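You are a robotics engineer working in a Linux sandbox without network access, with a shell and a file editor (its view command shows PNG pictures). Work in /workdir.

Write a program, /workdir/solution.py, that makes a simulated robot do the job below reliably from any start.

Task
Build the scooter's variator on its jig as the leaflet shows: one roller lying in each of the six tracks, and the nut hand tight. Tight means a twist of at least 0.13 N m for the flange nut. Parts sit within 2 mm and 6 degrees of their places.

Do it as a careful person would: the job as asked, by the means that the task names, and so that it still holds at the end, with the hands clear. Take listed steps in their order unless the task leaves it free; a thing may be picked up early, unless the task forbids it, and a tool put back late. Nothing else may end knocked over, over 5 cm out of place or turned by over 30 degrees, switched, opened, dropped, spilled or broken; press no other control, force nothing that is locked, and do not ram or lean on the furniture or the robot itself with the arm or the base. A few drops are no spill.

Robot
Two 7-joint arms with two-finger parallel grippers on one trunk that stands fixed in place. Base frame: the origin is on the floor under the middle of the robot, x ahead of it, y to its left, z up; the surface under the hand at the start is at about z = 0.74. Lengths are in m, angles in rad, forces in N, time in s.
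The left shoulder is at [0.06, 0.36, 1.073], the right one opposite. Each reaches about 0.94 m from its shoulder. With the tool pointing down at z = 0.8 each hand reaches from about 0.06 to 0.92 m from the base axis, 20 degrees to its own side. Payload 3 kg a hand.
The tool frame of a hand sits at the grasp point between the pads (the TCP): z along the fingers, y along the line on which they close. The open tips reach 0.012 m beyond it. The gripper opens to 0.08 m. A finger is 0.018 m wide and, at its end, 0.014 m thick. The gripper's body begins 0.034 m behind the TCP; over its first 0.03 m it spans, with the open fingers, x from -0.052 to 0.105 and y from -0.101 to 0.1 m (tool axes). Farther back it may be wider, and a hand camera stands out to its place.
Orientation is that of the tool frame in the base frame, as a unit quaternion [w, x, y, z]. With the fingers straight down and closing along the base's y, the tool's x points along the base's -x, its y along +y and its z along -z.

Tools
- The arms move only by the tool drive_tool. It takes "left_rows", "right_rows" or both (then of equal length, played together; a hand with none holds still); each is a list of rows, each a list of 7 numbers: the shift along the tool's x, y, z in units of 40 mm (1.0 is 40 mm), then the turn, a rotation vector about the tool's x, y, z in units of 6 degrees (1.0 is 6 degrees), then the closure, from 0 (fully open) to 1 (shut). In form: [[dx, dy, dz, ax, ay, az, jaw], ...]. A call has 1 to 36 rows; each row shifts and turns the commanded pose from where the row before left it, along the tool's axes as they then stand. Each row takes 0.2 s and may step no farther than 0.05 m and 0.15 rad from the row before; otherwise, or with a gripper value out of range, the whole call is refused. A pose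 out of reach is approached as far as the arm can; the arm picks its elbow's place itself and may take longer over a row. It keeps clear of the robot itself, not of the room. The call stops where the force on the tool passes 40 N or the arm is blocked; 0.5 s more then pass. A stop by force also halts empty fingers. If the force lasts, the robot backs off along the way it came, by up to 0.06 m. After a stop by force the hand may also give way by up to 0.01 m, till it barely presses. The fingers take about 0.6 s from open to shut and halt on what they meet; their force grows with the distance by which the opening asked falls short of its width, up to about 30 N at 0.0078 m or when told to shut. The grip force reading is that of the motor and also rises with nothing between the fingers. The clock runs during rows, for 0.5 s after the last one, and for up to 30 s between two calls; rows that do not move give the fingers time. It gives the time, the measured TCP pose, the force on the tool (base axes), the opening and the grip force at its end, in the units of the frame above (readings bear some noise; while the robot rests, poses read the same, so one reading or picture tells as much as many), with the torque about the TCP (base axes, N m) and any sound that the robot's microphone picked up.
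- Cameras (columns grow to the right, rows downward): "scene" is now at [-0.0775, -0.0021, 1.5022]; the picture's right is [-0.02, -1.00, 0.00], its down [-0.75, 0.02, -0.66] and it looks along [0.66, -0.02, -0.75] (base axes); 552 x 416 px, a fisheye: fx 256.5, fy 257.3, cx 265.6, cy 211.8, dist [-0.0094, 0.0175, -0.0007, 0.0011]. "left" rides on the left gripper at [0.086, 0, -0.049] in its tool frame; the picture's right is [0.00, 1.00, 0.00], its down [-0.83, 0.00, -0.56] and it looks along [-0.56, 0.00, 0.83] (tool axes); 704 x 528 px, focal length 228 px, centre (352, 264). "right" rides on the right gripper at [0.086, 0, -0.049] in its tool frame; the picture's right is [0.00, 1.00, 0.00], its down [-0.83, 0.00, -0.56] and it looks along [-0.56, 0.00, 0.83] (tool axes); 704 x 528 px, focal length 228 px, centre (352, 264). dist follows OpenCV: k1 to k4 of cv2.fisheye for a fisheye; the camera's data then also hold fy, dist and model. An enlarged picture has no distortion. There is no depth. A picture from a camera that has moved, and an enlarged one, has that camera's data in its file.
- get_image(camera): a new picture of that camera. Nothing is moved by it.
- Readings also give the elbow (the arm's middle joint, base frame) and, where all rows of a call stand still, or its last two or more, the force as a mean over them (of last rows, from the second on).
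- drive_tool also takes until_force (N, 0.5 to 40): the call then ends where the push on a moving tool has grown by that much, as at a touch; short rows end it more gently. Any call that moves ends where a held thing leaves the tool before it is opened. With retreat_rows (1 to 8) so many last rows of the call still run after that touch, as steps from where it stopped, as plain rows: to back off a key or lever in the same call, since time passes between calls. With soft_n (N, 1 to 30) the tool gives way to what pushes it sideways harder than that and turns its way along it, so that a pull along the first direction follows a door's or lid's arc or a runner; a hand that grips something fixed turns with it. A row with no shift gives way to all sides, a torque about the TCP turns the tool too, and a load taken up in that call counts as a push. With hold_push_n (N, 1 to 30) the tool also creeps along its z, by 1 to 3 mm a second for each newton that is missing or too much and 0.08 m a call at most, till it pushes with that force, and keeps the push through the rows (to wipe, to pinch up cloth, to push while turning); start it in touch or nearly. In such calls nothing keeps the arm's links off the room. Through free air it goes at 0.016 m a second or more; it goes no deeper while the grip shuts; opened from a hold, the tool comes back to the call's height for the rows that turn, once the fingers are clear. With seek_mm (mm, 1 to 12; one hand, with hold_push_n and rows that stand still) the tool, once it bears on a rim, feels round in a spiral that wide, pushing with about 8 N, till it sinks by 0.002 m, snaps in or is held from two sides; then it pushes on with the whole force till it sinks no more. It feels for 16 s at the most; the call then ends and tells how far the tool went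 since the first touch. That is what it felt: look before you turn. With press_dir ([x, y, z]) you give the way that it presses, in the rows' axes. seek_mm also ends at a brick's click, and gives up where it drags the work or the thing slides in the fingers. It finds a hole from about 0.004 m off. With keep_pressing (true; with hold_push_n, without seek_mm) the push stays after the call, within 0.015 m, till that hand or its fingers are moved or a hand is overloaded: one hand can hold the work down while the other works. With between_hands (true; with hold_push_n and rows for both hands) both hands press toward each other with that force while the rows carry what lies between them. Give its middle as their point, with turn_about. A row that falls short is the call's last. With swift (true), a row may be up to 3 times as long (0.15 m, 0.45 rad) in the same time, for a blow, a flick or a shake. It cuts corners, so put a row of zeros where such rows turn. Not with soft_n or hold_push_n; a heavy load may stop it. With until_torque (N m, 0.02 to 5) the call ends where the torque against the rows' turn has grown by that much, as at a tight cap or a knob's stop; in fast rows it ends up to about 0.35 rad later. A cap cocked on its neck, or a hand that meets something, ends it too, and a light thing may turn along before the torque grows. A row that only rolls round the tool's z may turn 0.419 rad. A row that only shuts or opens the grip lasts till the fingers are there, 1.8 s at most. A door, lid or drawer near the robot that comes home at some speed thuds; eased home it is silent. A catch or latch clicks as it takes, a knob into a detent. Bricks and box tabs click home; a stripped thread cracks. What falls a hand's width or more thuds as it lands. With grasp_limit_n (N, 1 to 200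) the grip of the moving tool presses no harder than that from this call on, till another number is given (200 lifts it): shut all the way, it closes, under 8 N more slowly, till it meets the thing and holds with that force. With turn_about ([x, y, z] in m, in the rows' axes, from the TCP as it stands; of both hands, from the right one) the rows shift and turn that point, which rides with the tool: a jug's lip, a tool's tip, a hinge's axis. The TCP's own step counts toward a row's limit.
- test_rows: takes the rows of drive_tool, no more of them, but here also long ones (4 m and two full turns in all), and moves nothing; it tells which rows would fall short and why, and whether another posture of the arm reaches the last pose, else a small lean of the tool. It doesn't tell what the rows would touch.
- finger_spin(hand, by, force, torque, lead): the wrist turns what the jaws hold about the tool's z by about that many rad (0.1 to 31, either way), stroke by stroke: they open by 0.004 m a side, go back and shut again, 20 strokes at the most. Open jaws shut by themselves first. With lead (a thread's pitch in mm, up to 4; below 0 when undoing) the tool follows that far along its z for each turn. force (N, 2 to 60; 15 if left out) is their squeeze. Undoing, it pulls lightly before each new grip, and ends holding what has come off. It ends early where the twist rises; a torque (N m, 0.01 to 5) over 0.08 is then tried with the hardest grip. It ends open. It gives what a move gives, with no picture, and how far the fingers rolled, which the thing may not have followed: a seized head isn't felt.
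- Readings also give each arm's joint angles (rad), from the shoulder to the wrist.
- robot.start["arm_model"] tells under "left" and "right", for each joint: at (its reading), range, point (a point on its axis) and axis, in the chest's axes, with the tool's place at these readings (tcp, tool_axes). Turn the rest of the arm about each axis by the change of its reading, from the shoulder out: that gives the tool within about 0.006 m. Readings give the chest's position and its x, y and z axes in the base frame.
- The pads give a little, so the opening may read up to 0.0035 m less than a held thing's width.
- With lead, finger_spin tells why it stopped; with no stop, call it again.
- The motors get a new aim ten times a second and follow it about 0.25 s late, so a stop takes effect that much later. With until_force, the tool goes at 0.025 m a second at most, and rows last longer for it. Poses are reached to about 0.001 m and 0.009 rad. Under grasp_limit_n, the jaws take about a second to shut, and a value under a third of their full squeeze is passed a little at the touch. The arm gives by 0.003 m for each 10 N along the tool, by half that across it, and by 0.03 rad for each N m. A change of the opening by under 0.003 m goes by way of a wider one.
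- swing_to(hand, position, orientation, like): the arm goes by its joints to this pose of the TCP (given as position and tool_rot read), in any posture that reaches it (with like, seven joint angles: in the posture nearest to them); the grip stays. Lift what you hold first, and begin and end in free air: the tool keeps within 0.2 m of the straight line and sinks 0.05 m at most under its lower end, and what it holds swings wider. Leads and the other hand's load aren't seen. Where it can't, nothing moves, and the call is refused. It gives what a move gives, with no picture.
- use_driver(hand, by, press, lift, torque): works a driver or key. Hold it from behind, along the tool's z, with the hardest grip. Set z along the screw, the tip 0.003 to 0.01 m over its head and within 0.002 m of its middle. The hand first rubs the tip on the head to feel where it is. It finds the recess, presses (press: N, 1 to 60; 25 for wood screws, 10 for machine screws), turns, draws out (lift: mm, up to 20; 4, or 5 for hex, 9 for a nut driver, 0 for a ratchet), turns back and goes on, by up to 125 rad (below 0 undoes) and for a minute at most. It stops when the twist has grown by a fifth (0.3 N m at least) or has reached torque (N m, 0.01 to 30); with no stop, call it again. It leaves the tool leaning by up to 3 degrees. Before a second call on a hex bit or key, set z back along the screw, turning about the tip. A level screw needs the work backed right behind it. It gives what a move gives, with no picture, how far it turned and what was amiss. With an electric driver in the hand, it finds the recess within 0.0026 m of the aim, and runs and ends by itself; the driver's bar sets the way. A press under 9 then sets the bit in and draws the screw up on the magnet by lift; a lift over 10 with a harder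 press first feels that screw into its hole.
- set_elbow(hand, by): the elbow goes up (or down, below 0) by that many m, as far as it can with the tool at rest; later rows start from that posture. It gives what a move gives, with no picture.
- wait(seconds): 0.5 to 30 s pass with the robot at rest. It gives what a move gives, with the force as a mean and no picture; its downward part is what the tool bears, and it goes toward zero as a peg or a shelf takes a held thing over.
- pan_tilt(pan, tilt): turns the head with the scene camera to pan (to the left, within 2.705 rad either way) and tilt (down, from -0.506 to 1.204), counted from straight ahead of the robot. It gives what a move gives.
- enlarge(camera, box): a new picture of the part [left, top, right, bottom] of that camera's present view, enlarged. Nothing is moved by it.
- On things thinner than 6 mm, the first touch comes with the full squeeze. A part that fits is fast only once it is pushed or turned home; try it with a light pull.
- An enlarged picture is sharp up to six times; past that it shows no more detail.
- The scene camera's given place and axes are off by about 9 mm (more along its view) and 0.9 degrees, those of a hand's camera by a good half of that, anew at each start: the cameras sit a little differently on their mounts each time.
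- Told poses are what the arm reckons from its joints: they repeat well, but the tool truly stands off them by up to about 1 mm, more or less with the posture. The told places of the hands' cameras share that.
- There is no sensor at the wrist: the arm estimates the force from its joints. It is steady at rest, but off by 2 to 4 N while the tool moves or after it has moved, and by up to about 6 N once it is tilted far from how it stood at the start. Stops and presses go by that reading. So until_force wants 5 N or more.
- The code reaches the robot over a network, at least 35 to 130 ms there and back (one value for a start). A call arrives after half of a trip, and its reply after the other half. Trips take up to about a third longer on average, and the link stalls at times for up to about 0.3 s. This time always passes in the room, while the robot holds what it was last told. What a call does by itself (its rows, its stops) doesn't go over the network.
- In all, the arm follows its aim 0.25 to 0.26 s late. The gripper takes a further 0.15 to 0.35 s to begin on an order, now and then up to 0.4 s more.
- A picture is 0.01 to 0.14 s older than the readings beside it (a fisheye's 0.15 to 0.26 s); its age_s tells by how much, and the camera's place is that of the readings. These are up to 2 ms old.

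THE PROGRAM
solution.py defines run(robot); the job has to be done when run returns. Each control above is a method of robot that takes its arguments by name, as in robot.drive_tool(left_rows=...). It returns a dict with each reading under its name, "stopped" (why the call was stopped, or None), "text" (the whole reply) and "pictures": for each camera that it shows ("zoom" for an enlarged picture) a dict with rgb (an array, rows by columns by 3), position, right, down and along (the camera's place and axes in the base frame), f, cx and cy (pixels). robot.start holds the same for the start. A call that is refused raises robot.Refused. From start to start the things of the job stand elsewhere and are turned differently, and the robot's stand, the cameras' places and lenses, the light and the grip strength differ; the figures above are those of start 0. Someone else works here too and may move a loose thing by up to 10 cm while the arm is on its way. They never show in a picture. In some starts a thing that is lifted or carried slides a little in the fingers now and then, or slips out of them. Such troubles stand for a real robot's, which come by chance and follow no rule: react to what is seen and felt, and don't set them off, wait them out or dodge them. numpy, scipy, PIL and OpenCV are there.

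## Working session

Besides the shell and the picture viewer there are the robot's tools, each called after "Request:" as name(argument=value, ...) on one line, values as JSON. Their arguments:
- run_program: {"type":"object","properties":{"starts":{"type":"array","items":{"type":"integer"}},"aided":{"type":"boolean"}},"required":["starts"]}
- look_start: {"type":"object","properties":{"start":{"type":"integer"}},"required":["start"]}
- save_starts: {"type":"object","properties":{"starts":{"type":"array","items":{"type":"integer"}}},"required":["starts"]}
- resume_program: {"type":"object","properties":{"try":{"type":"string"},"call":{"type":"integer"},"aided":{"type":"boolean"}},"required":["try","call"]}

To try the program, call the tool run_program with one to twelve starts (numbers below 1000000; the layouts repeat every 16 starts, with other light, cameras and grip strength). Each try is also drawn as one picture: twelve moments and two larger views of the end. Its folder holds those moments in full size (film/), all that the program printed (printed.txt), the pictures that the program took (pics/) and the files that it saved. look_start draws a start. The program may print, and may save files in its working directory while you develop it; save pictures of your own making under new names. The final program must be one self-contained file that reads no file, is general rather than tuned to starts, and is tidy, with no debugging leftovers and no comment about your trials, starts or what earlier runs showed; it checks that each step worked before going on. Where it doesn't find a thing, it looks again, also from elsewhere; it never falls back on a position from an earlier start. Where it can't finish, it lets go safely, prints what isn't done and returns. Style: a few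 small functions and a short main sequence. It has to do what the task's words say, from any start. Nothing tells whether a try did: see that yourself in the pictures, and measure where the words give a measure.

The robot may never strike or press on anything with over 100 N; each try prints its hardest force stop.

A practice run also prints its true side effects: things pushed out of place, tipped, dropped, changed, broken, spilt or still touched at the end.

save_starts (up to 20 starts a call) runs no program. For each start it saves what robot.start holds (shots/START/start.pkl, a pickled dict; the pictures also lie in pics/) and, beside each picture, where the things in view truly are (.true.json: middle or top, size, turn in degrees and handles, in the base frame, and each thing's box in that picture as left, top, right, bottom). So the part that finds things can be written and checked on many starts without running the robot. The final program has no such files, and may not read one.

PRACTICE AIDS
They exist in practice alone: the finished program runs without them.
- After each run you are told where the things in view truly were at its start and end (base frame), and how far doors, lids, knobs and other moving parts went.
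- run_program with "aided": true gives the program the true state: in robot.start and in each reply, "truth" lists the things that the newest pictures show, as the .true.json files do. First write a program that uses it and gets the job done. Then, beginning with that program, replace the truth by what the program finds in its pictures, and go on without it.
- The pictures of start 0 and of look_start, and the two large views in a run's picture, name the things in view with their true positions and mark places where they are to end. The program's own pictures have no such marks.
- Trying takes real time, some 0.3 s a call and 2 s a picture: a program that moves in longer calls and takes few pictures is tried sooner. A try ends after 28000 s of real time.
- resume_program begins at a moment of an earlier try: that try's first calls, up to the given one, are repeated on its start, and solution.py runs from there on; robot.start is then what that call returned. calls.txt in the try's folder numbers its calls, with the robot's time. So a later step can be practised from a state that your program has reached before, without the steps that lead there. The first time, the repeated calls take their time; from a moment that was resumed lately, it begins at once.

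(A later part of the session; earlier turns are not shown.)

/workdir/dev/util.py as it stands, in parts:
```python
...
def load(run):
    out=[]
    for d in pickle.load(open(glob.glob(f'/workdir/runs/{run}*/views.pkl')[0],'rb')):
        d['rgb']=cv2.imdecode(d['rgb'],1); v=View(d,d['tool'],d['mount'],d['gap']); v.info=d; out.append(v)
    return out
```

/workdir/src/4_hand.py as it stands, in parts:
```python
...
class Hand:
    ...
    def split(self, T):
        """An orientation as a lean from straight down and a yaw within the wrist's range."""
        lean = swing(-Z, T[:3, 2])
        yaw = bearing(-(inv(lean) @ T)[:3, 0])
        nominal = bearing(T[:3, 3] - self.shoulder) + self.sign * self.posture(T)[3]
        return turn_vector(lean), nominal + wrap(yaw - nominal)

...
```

```bash
cd /workdir; python3 dev/topview.py; cat dev/e2.py; ls shots/0 shots/0/pics; cat shots/0/pics/*left*.true.json | head -80
```

```text
0 jig~ 0.725 -0.011 174 154 dL 0.761 dR 0.751 [0.5051, 0.2484, 1.1326] [0.5384, -0.2447, 1.1268] [-0.024, 0.852] 227.5 227.5
1 jig~ 0.769 -0.011 178 158 dL 0.8 dR 0.79 [0.5365, 0.1604, 1.0459] [0.4823, -0.2589, 1.0416] [-0.08, 0.709] 227.5 227.5
2 jig~ 0.769 -0.068 180 162 dL 0.828 dR 0.767 [0.6605, 0.1029, 1.1297] [0.5387, -0.3396, 1.0708] [-0.136, 0.607] 227.5 227.5
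3 jig~ 0.813 -0.006 176 158 dL 0.837 dR 0.832 [0.5679, 0.1713, 1.0344] [0.5962, -0.3516, 1.1186] [0.264, 0.632] 227.5 227.5
4 jig~ 0.809 0.036 176 154 dL 0.816 dR 0.847 [0.5938, 0.2754, 1.1308] [0.4978, -0.1665, 1.1207] [-0.187, 0.866] 227.5 227.5
5 jig~ 0.718 0.0 180 160 dL 0.75 dR 0.75 [0.5742, 0.2742, 1.0893] [0.5496, -0.2424, 1.11] [0.112, 0.684] 227.5 227.5
6 jig~ 0.822 -0.094 176 156 dL 0.887 dR 0.807 [0.625, 0.1217, 1.1009] [0.5078, -0.3615, 1.115] [0.258, 0.686] 227.5 227.5
7 jig~ 0.646 0.029 174 152 dL 0.673 dR 0.703 [0.5032, 0.1856, 1.134] [0.4957, -0.192, 1.0487] [0.045, 0.855] 227.5 227.5
8 jig~ 0.72 -0.1 176 156 dL 0.804 dR 0.709 [0.653, 0.1368, 1.1001] [0.4923, -0.355, 1.0407] [-0.044, 0.944] 227.5 227.5
9 jig~ 0.858 0.004 176 124 dL 0.874 dR 0.877 [0.5406, 0.1928, 1.0934] [0.4527, -0.2612, 1.0354] [-0.33, 0.319] 227.5 227.5
10 jig~ 0.83 -0.105 182 160 dL 0.9 dR 0.811 [0.5853, 0.0959, 1.1128] [0.5538, -0.3667, 1.0981] [-0.066, 0.831] 227.5 227.5
11 jig~ 0.692 -0.092 180 160 dL 0.777 dR 0.686 [0.6437, 0.2145, 1.0473] [0.5422, -0.4038, 1.0838] [-0.148, 0.906] 227.5 227.5
12 jig~ 0.795 -0.144 172 154 dL 0.891 dR 0.766 [0.4062, 0.0551, 1.1043] [0.6035, -0.3272, 1.0706] [0.035, 0.677] 227.5 227.5
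13 jig~ 0.856 -0.091 178 128 dL 0.915 dR 0.84 [0.4232, 0.5702, 1.1202] [0.444, -0.308, 1.1111] [-0.4, 0.595] 227.5 227.5
14 jig~ 0.696 -0.148 180 156 dL 0.814 dR 0.67 [0.4083, 0.0446, 1.0782] [0.5704, -0.3925, 1.0817] [-0.002, 0.892] 227.5 227.5
15 jig~ 0.766 -0.016 176 156 dL 0.8 dR 0.785 [0.6563, 0.2214, 1.0489] [0.5102, -0.2335, 1.0517] [-0.159, 0.745] 227.5 227.5
def lying(p,az): return shift(p)@turn(Z*az)@turn(Y*90)@shift(-ROLLER.middle)
def body(robot):
    L,R=hands(robot)
    L.move(shift((560,330,950))@attitude(0))
    J=shift((714.8,-9.9,739.8))
    R.move(shift((560,-250,900))@attitude(0),shift((700,-10,900))@attitude(0)); R.rest()
    v=R.look(J[:3,3]+Z*65,55)
    sc,S=locate(v,SHEAVE,upright(J[:3,3]+Z*49.2,120),4,(.3,.3,.5,.3,.3,10)); print('sheave',v.index,sc,S[:3,3]-J[:3,3],bearing(S[:3,0]))
    tr=sorted((bearing(S[:3,0])+TRACKS)%360)
    print(tr)
    tests=[((511,-388,748),'B',0,10,31.5,33,0,3),((524,-195,748),'A',0,0,25,42.5,0,2),((606,-306,760),'B',0,10,31.5,33,1.0,1),((739,-196,760),'A',0,0,25,42.5,1.0,0),((520,-350,748),'B',0,30,31.5,39,0,4),((706,-304,760),'A',0,0,25,42.5,-1.3,5)]
    for p,kind,tip,roll,r0,zc,err,k in tests:
        p=np.array(p,float); R.jaw=0.2
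        R.move(shift(R.aim[:3,3]*[1,1,0]+[0,0,900])@R.aim@shift([0,0,0])@inv(shift((0,0,0))) if 0 else placed(R.aim,R.aim[:3,3]*[1,1,0]+[0,0,900]),shift(p+[20,0,90])@attitude(0)); R.rest()
        v=R.look(p,25)
        sc,T=locate(v,ROLLER,[lying(p,a) for a in range(0,180,10)],6,(3,3,1,8,8,10)); c=apply(T,ROLLER.middle)
        print('roller',v.index,round(sc,2),c,T[:3,2])
        az=bearing(T[:3,2]); yaw=wrap(az-30,180)+30 if kind=='B' else wrap(az+90-30,180)+30
        G=shift(c+Z*8.5)@attitude(yaw); R.jaw=1-24/80
        R.move(shift(Z*25)@G); st(R,'above',shift(Z*25)@G); R.move(G,step=6); st(R,'at',G)
        held=inv(R.pose)@T
        R.set_gap(0); st(R,'shut',G)
        R.move(shift(Z*(890-G[2,3]))@G,step=30); R.rest()
        v=R.look(apply(R.pose@held,ROLLER.middle),20)
        sc,T=locate(v,ROLLER,[v.tool@held],4,(2,2,2,8,8,8)); H=inv(v.tool)@T
        print(' held',v.index,round(sc,2),apply(held,ROLLER.middle),apply(H,ROLLER.middle),held[:3,2],H[:3,2])
        a=tr[k]; cH=apply(H,ROLLER.middle)
        if kind=='B':
            yaw=wrap(a+90-30,180)+30
        else: yaw=wrap(a-30,180)+30
        A=turn(polar(roll,a+90))@attitude(yaw)
        ax=A[:3,:3]@H[:3,2]; want=polar(1,a+90); want=want*np.sign(want@ax); A=swing(ax,want)@A
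        tgt=S[:3,3]+polar(r0,a,zc)+polar(err,a+90)
        G=placed(A,tgt-A[:3,:3]@cH)
        print(' posture',np.array(R.posture(G)))
        R.move(shift(Z*50)@G); st(R,'over',shift(Z*50)@G)
        R.move(G,step=5,until_force=8); st(R,'down',G)
        v=R.look(tgt,45)
        R.set_gap(R.gap+4); st(R,'open',G); R.rest()
        v=R.look(tgt,45)
        R.move(shift(Z*60)@G,step=15); R.jaw=0
        R.move(shift((740,-10,900))@attitude(0)); R.rest()
        v=R.look(J[:3,3]+Z*65,55)
        sc,S=refine(v,SHEAVE,S,(.3,.3,.5,.3,.3,3)); print('sheave',v.index,sc,S[:3,3]-J[:3,3],bearing(S[:3,0]))
        tr=sorted((bearing(S[:3,0])+TRACKS)%360)
        sc,T=locate(v,ROLLER,[lying(S[:3,3]+polar(21.5,a,17.5),a+90)],3,(2,2,2,3,3,3)); c=apply(T,ROLLER.middle)-S[:3,3]
        print(' seated',round(sc,2),'r',np.hypot(*c[:2]),'a',bearing(c)-a,'z',c[2])
shots/0:
pics
start.pkl

shots/0/pics:
000_left.json
000_left.png
000_left.true.json
000_right.json
000_right.png
000_right.true.json
000_scene.json
000_scene.png
000_scene.true.json
{"time_s": 0.0, "things": [{"name": "dark shim", "centre": [0.554, 0.353, 0.763], "size": [0.027, 0.026, 0.002], "yaw": -86.0, "tilt": 0, "foot_top_z": [0.762, 0.764], "box": [403, 192, 418, 206]}, {"name": "steel sleeve", "centre": [0.658, 0.434, 0.754], "size": [0.02, 0.02, 0.028], "yaw": 30.0, "tilt": 0, "foot_top_z": [0.74, 0.768], "box": [433, 238, 446, 252]}, {"name": "sliding sheave", "centre": [0.656, 0.33, 0.771], "size": [0.09, 0.09, 0.039], "yaw": -86.0, "tilt": 0, "foot_top_z": [0.752, 0.791], "box": [372, 226, 416, 267]}, {"name": "ramp plate", "centre": [0.661, 0.195, 0.77], "size": [0.082, 0.077, 0.013], "yaw": -86.0, "tilt": 0, "foot_top_z": [0.764, 0.777], "box": [312, 231, 350, 263]}, {"name": "bright washer", "centre": [0.563, 0.224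, 0.763], "size": [0.022, 0.021, 0.002], "yaw": -86.0, "tilt": 0, "foot_top_z": [0.762, 0.764], "box": [337, 197, 348, 209]}, {"name": "roller weight", "centre": [0.511, -0.388, 0.748], "size": [0.016, 0.013, 0.016], "yaw": 154.0, "tilt": 0, "foot_top_z": [0.74, 0.756], "box": [5, 165, 23, 176]}, {"name": "roller weight", "centre": [0.524, -0.195, 0.748], "size": [0.016, 0.013, 0.016], "yaw": -29.0, "tilt": 0, "foot_top_z": [0.74, 0.756], "box": [114, 173, 129, 184]}, {"name": "roller weight", "centre": [0.606, -0.306, 0.76], "size": [0.016, 0.013, 0.016], "yaw": 102.0, "tilt": 5, "foot_top_z": [0.751, 0.769], "box": [78, 217, 93, 226]}, {"name": "roller weight", "centre": [0.739, -0.196, 0.76], "size": [0.016, 0.013, 0.016], "yaw": 149.0, "tilt": 6, "foot_top_z": [0.751, 0.769], "box": [162, 270, 172, 278]}, {"name": "roller weight", "centre": [0.52, -0.35, 0.748], "size": [0.016, 0.013, 0.016], "yaw": 170.0, "tilt": 0, "foot_top_z": [0.74, 0.756], "box": [29, 171, 47, 181]}, {"name": "roller weight", "centre": [0.706, -0.304, 0.76], "size": [0.016, 0.013, 0.016], "yaw": 156.0, "tilt": 28, "foot_top_z": [0.749, 0.771], "box": [108, 258, 120, 266]}, {"name": "guide bush", "centre": [0.564, -0.299, 0.759], "size": [0.016, 0.016, 0.015], "yaw": 157.0, "tilt": 0, "foot_top_z": [0.752, 0.767], "box": [66, 197, 81, 206]}, {"name": "guide bush", "centre": [0.671, -0.122, 0.747], "size": [0.016, 0.016, 0.015], "yaw": -77.0, "tilt": 0, "foot_top_z": [0.74, 0.755], "box": [185, 243, 195, 251]}, {"name": "guide bush", "centre": [0.551, -0.096, 0.747], "size": [0.016, 0.016, 0.015], "yaw": 28.0, "tilt": 0, "foot_top_z": [0.74, 0.755], "box": [173, 189, 185, 198]}, {"name": "flange nut", "centre": [0.614, 0.061, 0.747], "size": [0.023, 0.023, 0.014], "yaw": -14.0, "tilt": 0, "foot_top_z":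 [0.74, 0.754], "box": [260, 217, 273, 230]}, {"name": "roller board", "centre": [0.64, -0.285, 0.749], "size": [0.28, 0.2, 0.019], "yaw": -90.0, "tilt": 0, "foot_top_z": [0.74, 0.759], "box": [6, 185, 194, 272]}]}
```

View /tmp/top0.png

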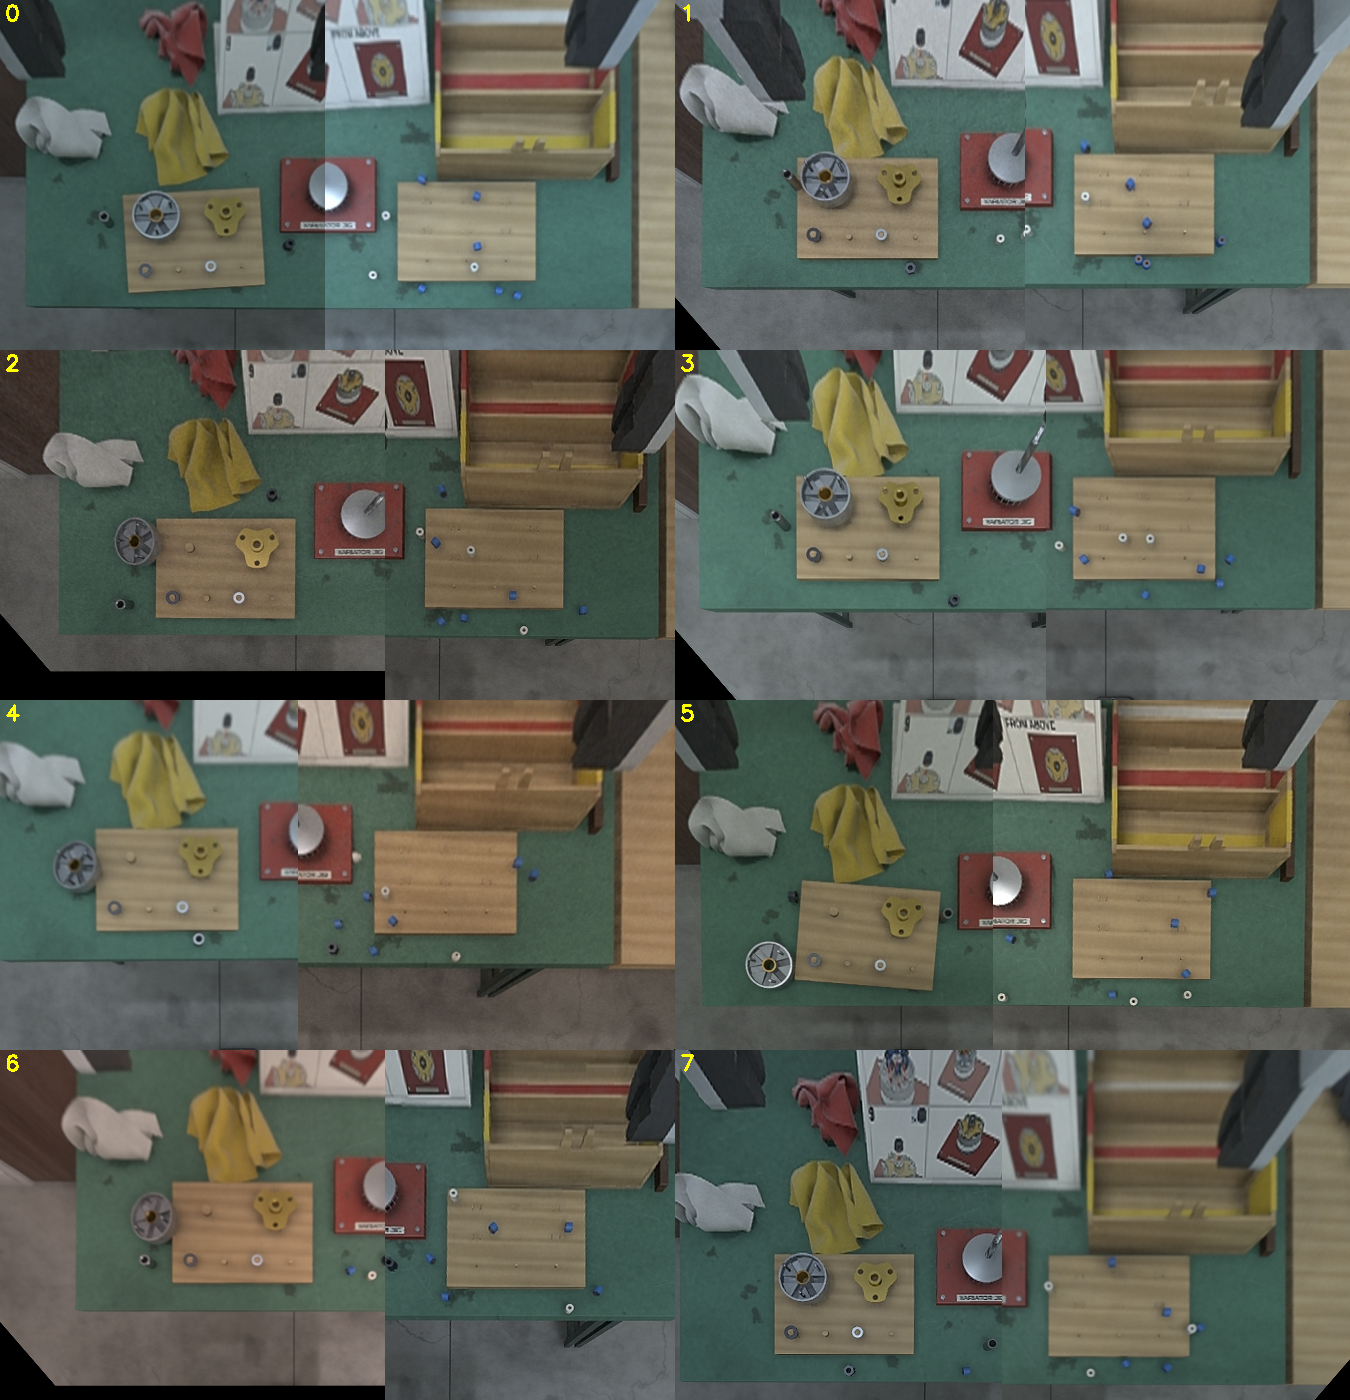

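View /tmp/top1.png

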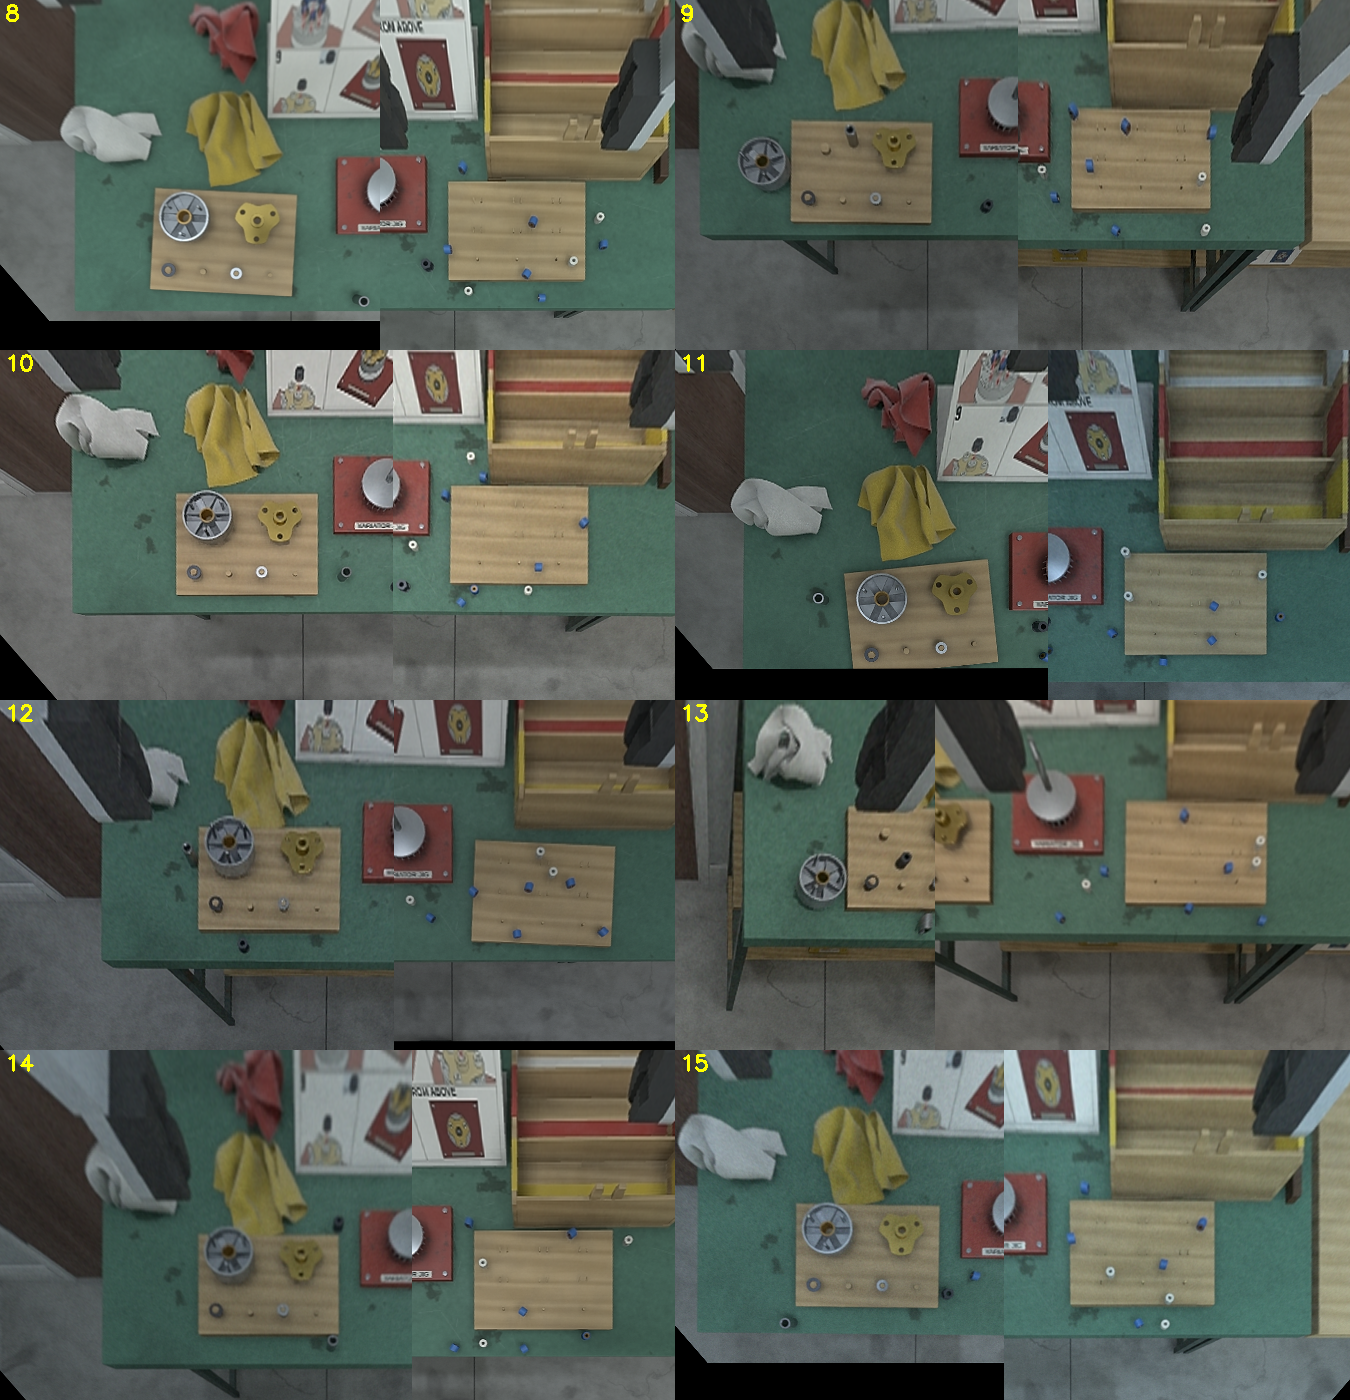

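```bash
cd /workdir; cat dev/e1.py; cat > dev/truth.py <<'E'
import json, glob, numpy as np
JIGS={0:(715,-10),5:(715,-10),1:(765,-10),15:(765,-10),2:(765,-60),3:(815,-10),4:(815,40),6:(815,-110),10:(815,-110),7:(665,40),8:(715,-110),9:(865,-10),11:(690,-110),12:(815,-160),13:(865,-110),14:(715,-160)}
def truth(s):
    out=[]
    for f in sorted(glob.glob(f'/workdir/shots/{s%16}/pics/*.true.json')):
        for t in json.load(open(f))['things']:
            if not any(t['name']==o['name'] and t['centre']==o['centre'] for o in out): out.append(t)
    return out
if __name__=='__main__':
    for s in range(16):
        J=np.array(JIGS[s]); T=truth(s)
        print(s,J,len(T))
        print('  ',' | '.join('%s %d %d %d t%d'%(t['name'].split()[-1][:4]+t['name'][0],*(np.array(t['centre'])*1000-[*J,740]).round(),t['tilt']) for t in T))
E
python3 dev/truth.py; cat runs/004_start0/printed.txt | head -50
```

```text
def run(robot):
    try: body(robot)
    finally: _dump()
def body(robot):
    L,R=hands(robot)
    G=shift((560,60,850))@attitude(0)
    L.move(G); st(L,'arrive',G); L.rest(); st(L,'rest',G)
    for i in range(3): L.move(G); st(L,'again',G)
    for i in range(3):
        L.reading=robot.drive_tool(left_rows=[[0.3/40,0,0,0,0,0,0]]); st(L,'x-0.3')
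    for i in range(2):
        L.reading=robot.drive_tool(left_rows=[[0,0,0,0,0,0,0]]); st(L,'zero')
    for i in range(3):
        L.reading=robot.drive_tool(left_rows=[[0,-0.3/40,0,0,0,0,0]]*1+[[0]*7]*3); st(L,'y-0.3')
    L.set_gap(20); st(L,'gap20')
    for tip in (0,30):
        L.move(shift((560,60,765))@attitude(0,tip)); st(L,'above')
        L.move(shift((560,60,745))@attitude(0,tip),step=1,until_force=5); st(L,'touch%d'%tip); L.rest(); st(L,'rest')
        L.move(shift((560,60,790))@attitude(0,tip))
    J=shift((714.45,-9.5,739.2))
    for shape,p,h,w,seat,rel in [(SHIM,(554,353,762),1,27,48.5,75),(SLEEVE,(658,434,740),23,20,50.5,56),(SHEAVE,(656,330,752),23,27,50.5,52)]:
        L.set_gap(60)
        L.move(shift(L.pose[:3,3]*[1,1,0]+[0,0,880])@attitude(0),shift(np.array(p)+[50,0,100])@attitude(0)); L.rest()
        v=L.look(np.array(p)+shape.middle,shape.radius*1.3+10)
        sc,T=locate(v,shape,upright(p,shape.period),8,(5,5,1,.3,.3,10)); print(shape.name,v.index,sc,T[:3,3],bearing(T[:3,0]))
        yaw=0 if shape is not SHEAVE else wrap(bearing(T[:3,0]),60)
        G=shift(T[:3,3]+Z*(h+(6 if shape is SHIM else 8)))@attitude(yaw)
        L.jaw=1-(w+6)/80
        L.move(shift(Z*30)@G); L.move(G,step=10); L.move(G); st(L,'at',G)
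        held=inv(L.pose)@T
        L.set_gap(0); st(L,'shut',G)
        L.move(shift(Z*20)@G,step=8); L.move(shift(Z*(900-G[2,3]))@G); L.rest(); st(L,'lifted')
        for rep in range(2):
            v=L.look(apply(L.pose@held,shape.middle),shape.radius*1.3+5)
            sc,T=locate(v,shape,[v.tool@held],4,(2,2,2,3,3,3)); H=inv(v.tool)@T
            print(' held',v.index,round(sc,2),held[:3,3],H[:3,3],turn_vector(H@inv(held)))
            if rep==0:
                goal=J@shift(Z*112)@turn(Z*(wrap(bearing((L.pose@held)[:3,0])-180,120)*0+ (bearing((L.pose@held)[:3,0])-wrap(bearing((L.pose@held)[:3,0])-180,120) if shape is SHEAVE else 0)))
                L.move(goal@inv(H),step=30); L.rest()
        G=goal@inv(H); L.move(G); st(L,'hover',G); L.move(G); st(L,'hover',G)
        v=L.look(J[:3,3]+Z*100,50)
        G=shift(Z*(rel-112))@G
        L.move(G,step=3,until_force=8); st(L,'down',G)
        L.set_gap(w+5); st(L,'open',G)
        L.move(shift(Z*70)@G,step=15); L.set_gap(80)
        L.move(shift((680,0,880))@attitude(0)); L.rest()
        v=L.look(J[:3,3]+Z*65,55)
        sc,T=locate(v,shape,upright(J[:3,3]+Z*seat,shape.period),4,(.3,.3,3,.3,.3,10)); print(' seated',v.index,sc,T[:3,3]-J[:3,3],bearing(T[:3,0]))
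0 [715 -10] 16
   shimd -161 363 23 t0 | slees -57 444 14 t0 | sheas -59 340 31 t0 | platr -54 205 30 t0 | washb -152 234 23 t0 | weigr -204 -378 8 t0 | weigr -191 -185 8 t0 | weigr -109 -296 20 t5 | weigr 24 -186 20 t6 | weigr -195 -340 8 t0 | weigr -9 -294 20 t28 | bushg -151 -289 19 t0 | bushg -44 -112 7 t0 | bushg -164 -86 7 t0 | nutf -101 71 7 t0 | boarr -75 -275 9 t0
1 [765 -10] 16
   shimd -135 375 23 t0 | slees -32 414 26 t0 | sheas -35 345 32 t0 | platr -39 210 31 t0 | washb -135 245 23 t0 | weigr -121 -280 20 t0 | weigr -45 -247 20 t0 | weigr -148 -430 6 t90 | weigr -186 -264 6 t90 | weigr -194 -280 6 t90 | weigr 42 -157 8 t0 | bushg -137 12 7 t0 | bushg -73 -161 19 t0 | bushg -127 -41 7 t0 | nutf -195 190 7 t0 | boars -75 275 13 t0
2 [765 -60] 16
   shimd -155 369 23 t0 | slees -168 469 14 t0 | sheas -46 440 22 t11 | platr -59 203 30 t0 | washb -155 239 23 t0 | weigr -196 -214 8 t175 | weigr -154 -312 20 t0 | weigr 63 -168 8 t0 | weigr -179 -456 8 t73 | weigr -51 -159 20 t0 | weigr -203 -168 8 t0 | bushg -69 -229 19 t0 | bushg -221 -335 7 t0 | bushg -25 -125 7 t0 | nutf 54 175 7 t0 | boarr -75 -275 9 t0
3 [815 -10] 16
   shimd -135 375 23 t0 | slees -65 443 14 t0 | sheas -35 345 32 t0 | platr -39 210 31 t0 | washb -135 245 23 t0 | weigr -136 -444 8 t0 | weigr -159 -386 20 t0 | weigr -140 -161 20 t0 | weigr -47 -143 20 t0 | weigr -183 -424 8 t0 | weigr -206 -277 8 t0 | bushg -101 -237 19 t0 | bushg -110 -109 7 t0 | bushg -103 -289 19 t0 | nutf -216 105 7 t0 | boars -75 275 13 t0
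4 [815  40] 16
   shimd -135 375 23 t0 | slees -197 214 14 t0 | sheas -55 448 22 t11 | platr -39 210 31 t0 | washb -135 245 23 t0 | weigr -59 -450 8 t0 | weigr -211 -133 8 t0 | weigr -44 -412 20 t5 | weigr -157 -173 20 t5 | weigr -157 -63 8 t0 | weigr -102 -120 8 t0 | bushg -220 -297 7 t180 | bushg -104 -158 19 t0 | bushg -24 -100 7 t90 | nutf -205 -52 7 t0 | boars -75 275 13 t0
5 [715 -10] 16
   shimd -139 379 23 t0 | slees -51 119 14 t0 | sheas -149 466 19 t0 | platr -57 206 30 t0 | washb -150 249 23 t0 | weigr -97 -10 8 t0 | weigr -167 -362 20 t5 | weigr -67 -339 20 t5 | weigr 35 -206 8 t5 | weigr -208 -216 8 t0 | weigr -5 -412 20 t5 | bushg -222 -259 7 t0 | bushg -216 5 7 t0 | bushg -208 -368 7 t0 | nutf -10 424 10 t92 | boars -88 274 13 t0
6 [ 815 -110] 16
   shimd -135 375 23 t0 | slees -136 461 14 t0 | sheas -53 447 22 t12 | platr -39 210 31 t0 | washb -135 245 23 t0 | weigr -151 58 8 t0 | weigr -182 -441 8 t0 | weigr -63 -229 20 t0 | weigr -195 -133 8 t0 | weigr -61 -378 20 t0 | weigr -118 -102 8 t0 | bushg 1 -151 19 t0 | bushg -162 17 7 t0 | bushg -219 -382 7 t0 | nutf -128 -20 7 t0 | boars -75 275 13 t0
7 [665  40] 16
   shimd -135 375 23 t0 | slees -157 -16 14 t0 | sheas -35 345 32 t0 | platr -39 210 31 t0 | washb -135 245 23 t0 | weigr -208 30 8 t0 | weigr -190 -290 8 t0 | weigr -198 -371 8 t0 | weigr -92 -366 20 t0 | weigr 5 -260 20 t0 | weigr -117 -437 8 t163 | bushg -209 -219 7 t0 | bushg -45 -139 19 t0 | bushg -126 -412 19 t0 | nutf -208 265 7 t0 | boarr -75 -275 9 t0
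8 [ 715 -110] 16
   shimd -146 417 23 t0 | slees -205 46 14 t0 | sheas -47 382 31 t0 | platr -58 247 30 t0 | washb -152 287 23 t0 | weigr -64 -306 20 t5 | weigr -166 -293 20 t5 | weigr -211 -326 8 t163 | weigr -118 -137 20 t5 | weigr 55 -164 8 t0 | weigr -102 -453 8 t141 | bushg -143 -385 19 t0 | bushg -48 -444 7 t0 | bushg -198 -176 7 t0 | nutf -143 -90 7 t0 | boarr -75 -275 9 t0
9 [865 -10] 16
   shimd -169 386 23 t0 | slees -54 301 26 t0 | sheas -101 473 19 t0 | platr -74 220 30 t0 | washb -170 256 23 t0 | weigr 6 -142 20 t5 | weigr -151 -101 8 t0 | weigr -24 -244 20 t5 | weigr -34 -413 20 t5 | weigr -101 -174 20 t5 | weigr -218 -224 8 t0 | bushg -127 -392 19 t0 | bushg -217 -405 7 t0 | bushg -102 -78 7 t0 | nutf -175 34 7 t0 | boars -110 286 13 t0
10 [ 815 -110] 16
   shimd -157 362 23 t0 | slees -159 71 14 t0 | sheas -57 332 31 t0 | platr -62 197 30 t0 | washb -157 232 23 t0 | weigr -187 -185 6 t90 | weigr 45 -201 8 t118 | weigr -57 -403 20 t0 | weigr 6 -123 8 t0 | weigr -146 -313 20 t0 | weigr -214 -158 8 t0 | bushg 83 -175 7 t0 | bushg -99 -60 7 t0 | bushg -189 -294 7 t0 | nutf -180 -38 7 t0 | boars -97 262 13 t0
11 [ 690 -110] 16
   shimd -185 358 23 t0 | slees -80 456 14 t0 | sheas -82 339 31 t0 | platr -72 204 30 t0 | washb -171 229 23 t0 | weigr -215 -211 8 t0 | weigr -174 -307 20 t0 | weigr -108 -311 20 t0 | weigr -125 -442 6 t90 | weigr -191 22 8 t0 | weigr -158 -110 8 t0 | bushg -50 -402 19 t0 | bushg -6 -142 19 t0 | bushg -90 -148 19 t0 | nutf -132 31 7 t0 | boars -115 265 13 t0
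12 [ 815 -160] 16
   shimd -135 375 23 t0 | slees -33 429 14 t0 | sheas -35 345 32 t0 | platr -39 210 31 t0 | washb -135 245 23 t0 | weigr -84 -322 20 t5 | weigr -147 -46 8 t0 | weigr -92 -240 20 t5 | weigr -183 -217 20 t5 | weigr -101 -132 20 t5 | weigr -179 -385 20 t5 | bushg -113 -7 7 t0 | bushg -27 -261 19 t0 | bushg -65 -286 19 t0 | nutf -204 326 7 t0 | boarr -99 -271 9 t0
13 [ 865 -110] 15
   shimd -135 375 23 t0 | slees -205 257 10 t90 | sheas -130 472 19 t0 | platr -39 210 31 t0 | washb -135 245 23 t0 | weigr -207 -408 8 t0 | weigr -185 -262 8 t0 | weigr -14 -250 20 t0 | weigr -205 -5 8 t0 | weigr -114 -336 20 t0 | weigr -111 -93 8 t0 | bushg -67 -395 19 t0 | bushg -107 -388 19 t0 | bushg -142 -58 7 t0 | nutf -89 310 19 t0
14 [ 715 -160] 16
   shimd -135 375 23 t0 | slees -196 149 14 t0 | sheas -35 345 32 t0 | platr -39 210 31 t0 | washb -135 245 23 t0 | weigr -188 -362 6 t90 | weigr 43 -124 8 t0 | weigr 13 -330 20 t5 | weigr -214 -236 8 t0 | weigr -212 -94 8 t0 | weigr -141 -234 20 t156 | bushg -47 -156 19 t0 | bushg -203 -154 7 t0 | bushg 3 -445 7 t0 | nutf 53 134 7 t0 | boarr -75 -275 9 t0
15 [765 -10] 16
   shimd -135 375 23 t0 | slees -208 426 14 t0 | sheas -35 345 32 t0 | platr -39 210 31 t0 | washb -135 245 23 t0 | weigr -211 -268 8 t163 | weigr -56 -140 20 t5 | weigr 52 -164 8 t0 | weigr -110 61 8 t0 | weigr -28 -385 20 t5 | weigr -104 -313 20 t5 | bushg -170 -323 19 t0 | bushg -214 -318 7 t0 | bushg -121 -213 19 t0 | nutf -147 115 7 t0 | boars -75 275 13 t0
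time: 2.9
left_position: [0.7204, 0.0208, 1.0199]
left_tool_rot: [0.075, 0.002, 0.997, -0.001]
left_wrist_force: [-0.8, -0.7, -0.3]
left_wrist_torque: [0.09, -0.14, 0.0]
left_width: 0.08
left_gripper_force: 0.0
left_joint angles: [0.33, 0.592, 0.209, 1.398, -0.216, 1.038, 0.592]
left_elbow: [0.285, 0.265, 1.29]
right_position: [0.5384, -0.2444, 1.1266]
right_tool_rot: [0.0, 0.0, 1.0, 0.0]
right_wrist_force: [0.0, -0.4, 0.3]
right_wrist_torque: [0.03, -0.13, -0.13]
right_width: 0.08
right_gripper_force: 0.1
right_joint angles: [0.117, -0.204, 0.112, 2.154, 0.024, 1.192, 0.216]
right_elbow: [0.0752, -0.3489, 1.3991]
left joints allow a turn about the tool's z of: [4.538, -1.571]
chest position: [0.0, -0.0001, 1.0729]
chest axes: [[1.0, 0.0, 0.0], [0.0, 1.0, 0.0], [0.0, 0.0, 1.0]]
head pan, tilt: [-0.024, 0.852] dict_keys([]) dict_keys(['stopped', 'text', 'time', 'left_position', 'left_tool_rot', 'left_wrist_force', 'left_wrist_torque', 'left_width', 'left_gripper_force', 'left_joint angles', 'left_elbow', 'right_position', 'right_tool_rot', 'right_wrist_force', 'right_wrist_torque', 'right_width', 'right_gripper_force', 'right_joint angles', 'right_elbow', "left joints allow a turn about the tool's z of", 'chest position', 'chest axes', 'head pan, tilt', 'pictures'])
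time: 6.6
left_position: [0.7245, 0.3287, 0.8806]
left_tool_rot: [0.002, -0.003, 1.0, -0.001]
left_wrist_force: [0.6, 0.7, -0.2]
left_wrist_torque: [-0.13, -0.07, 0.01]
left_width: 0.08
left_gripper_force: 0.0
left_joint angles: [-0.07, 0.581, 0.131, 1.754, -0.096, 0.808, 0.113]
left_elbow: [0.3019, 0.3659, 1.2919]
right_position: [0.5383, -0.2447, 1.1267]
right_tool_rot: [0.0, 0.0, 1.0, 0.0]
right_wrist_force: [-0.1, -0.6, 0.2]
right_wrist_torque: [0.04, -0.1, -0.1]
right_width: 0.08
right_gripper_force: 0.1
right_joint angles: [0.117, -0.206, 0.112, 2.154, 0.024, 1.192, 0.216]
right_elbow: [0.0752, -0.3489, 1.3991]
left joints allow a turn about the tool's z of: [4.189, -2.443]
chest position: [0.0, -0.0001, 1.0729]
chest axes: [[1.0, 0.0, 0.0], [0.0, 1.0, 0.0], [0.0, 0.0, 1.0]]
head pan, tilt: [-0.024, 0.852]
time: 7.9
left_position: [0.7304, 0.1957, 0.8692]
left_tool_rot: [-0.003, -0.002, 1.0, 0.004]
left_wrist_force: [-0.3, 1.1, 1.4]
left_wrist_torque: [-0.11, -0.15, 0.01]
left_width: 0.08
left_gripper_force: 0.1
left_joint angles: [0.119, 0.679, 0.145, 1.62, -0.129, 0.86, 0.321]
```

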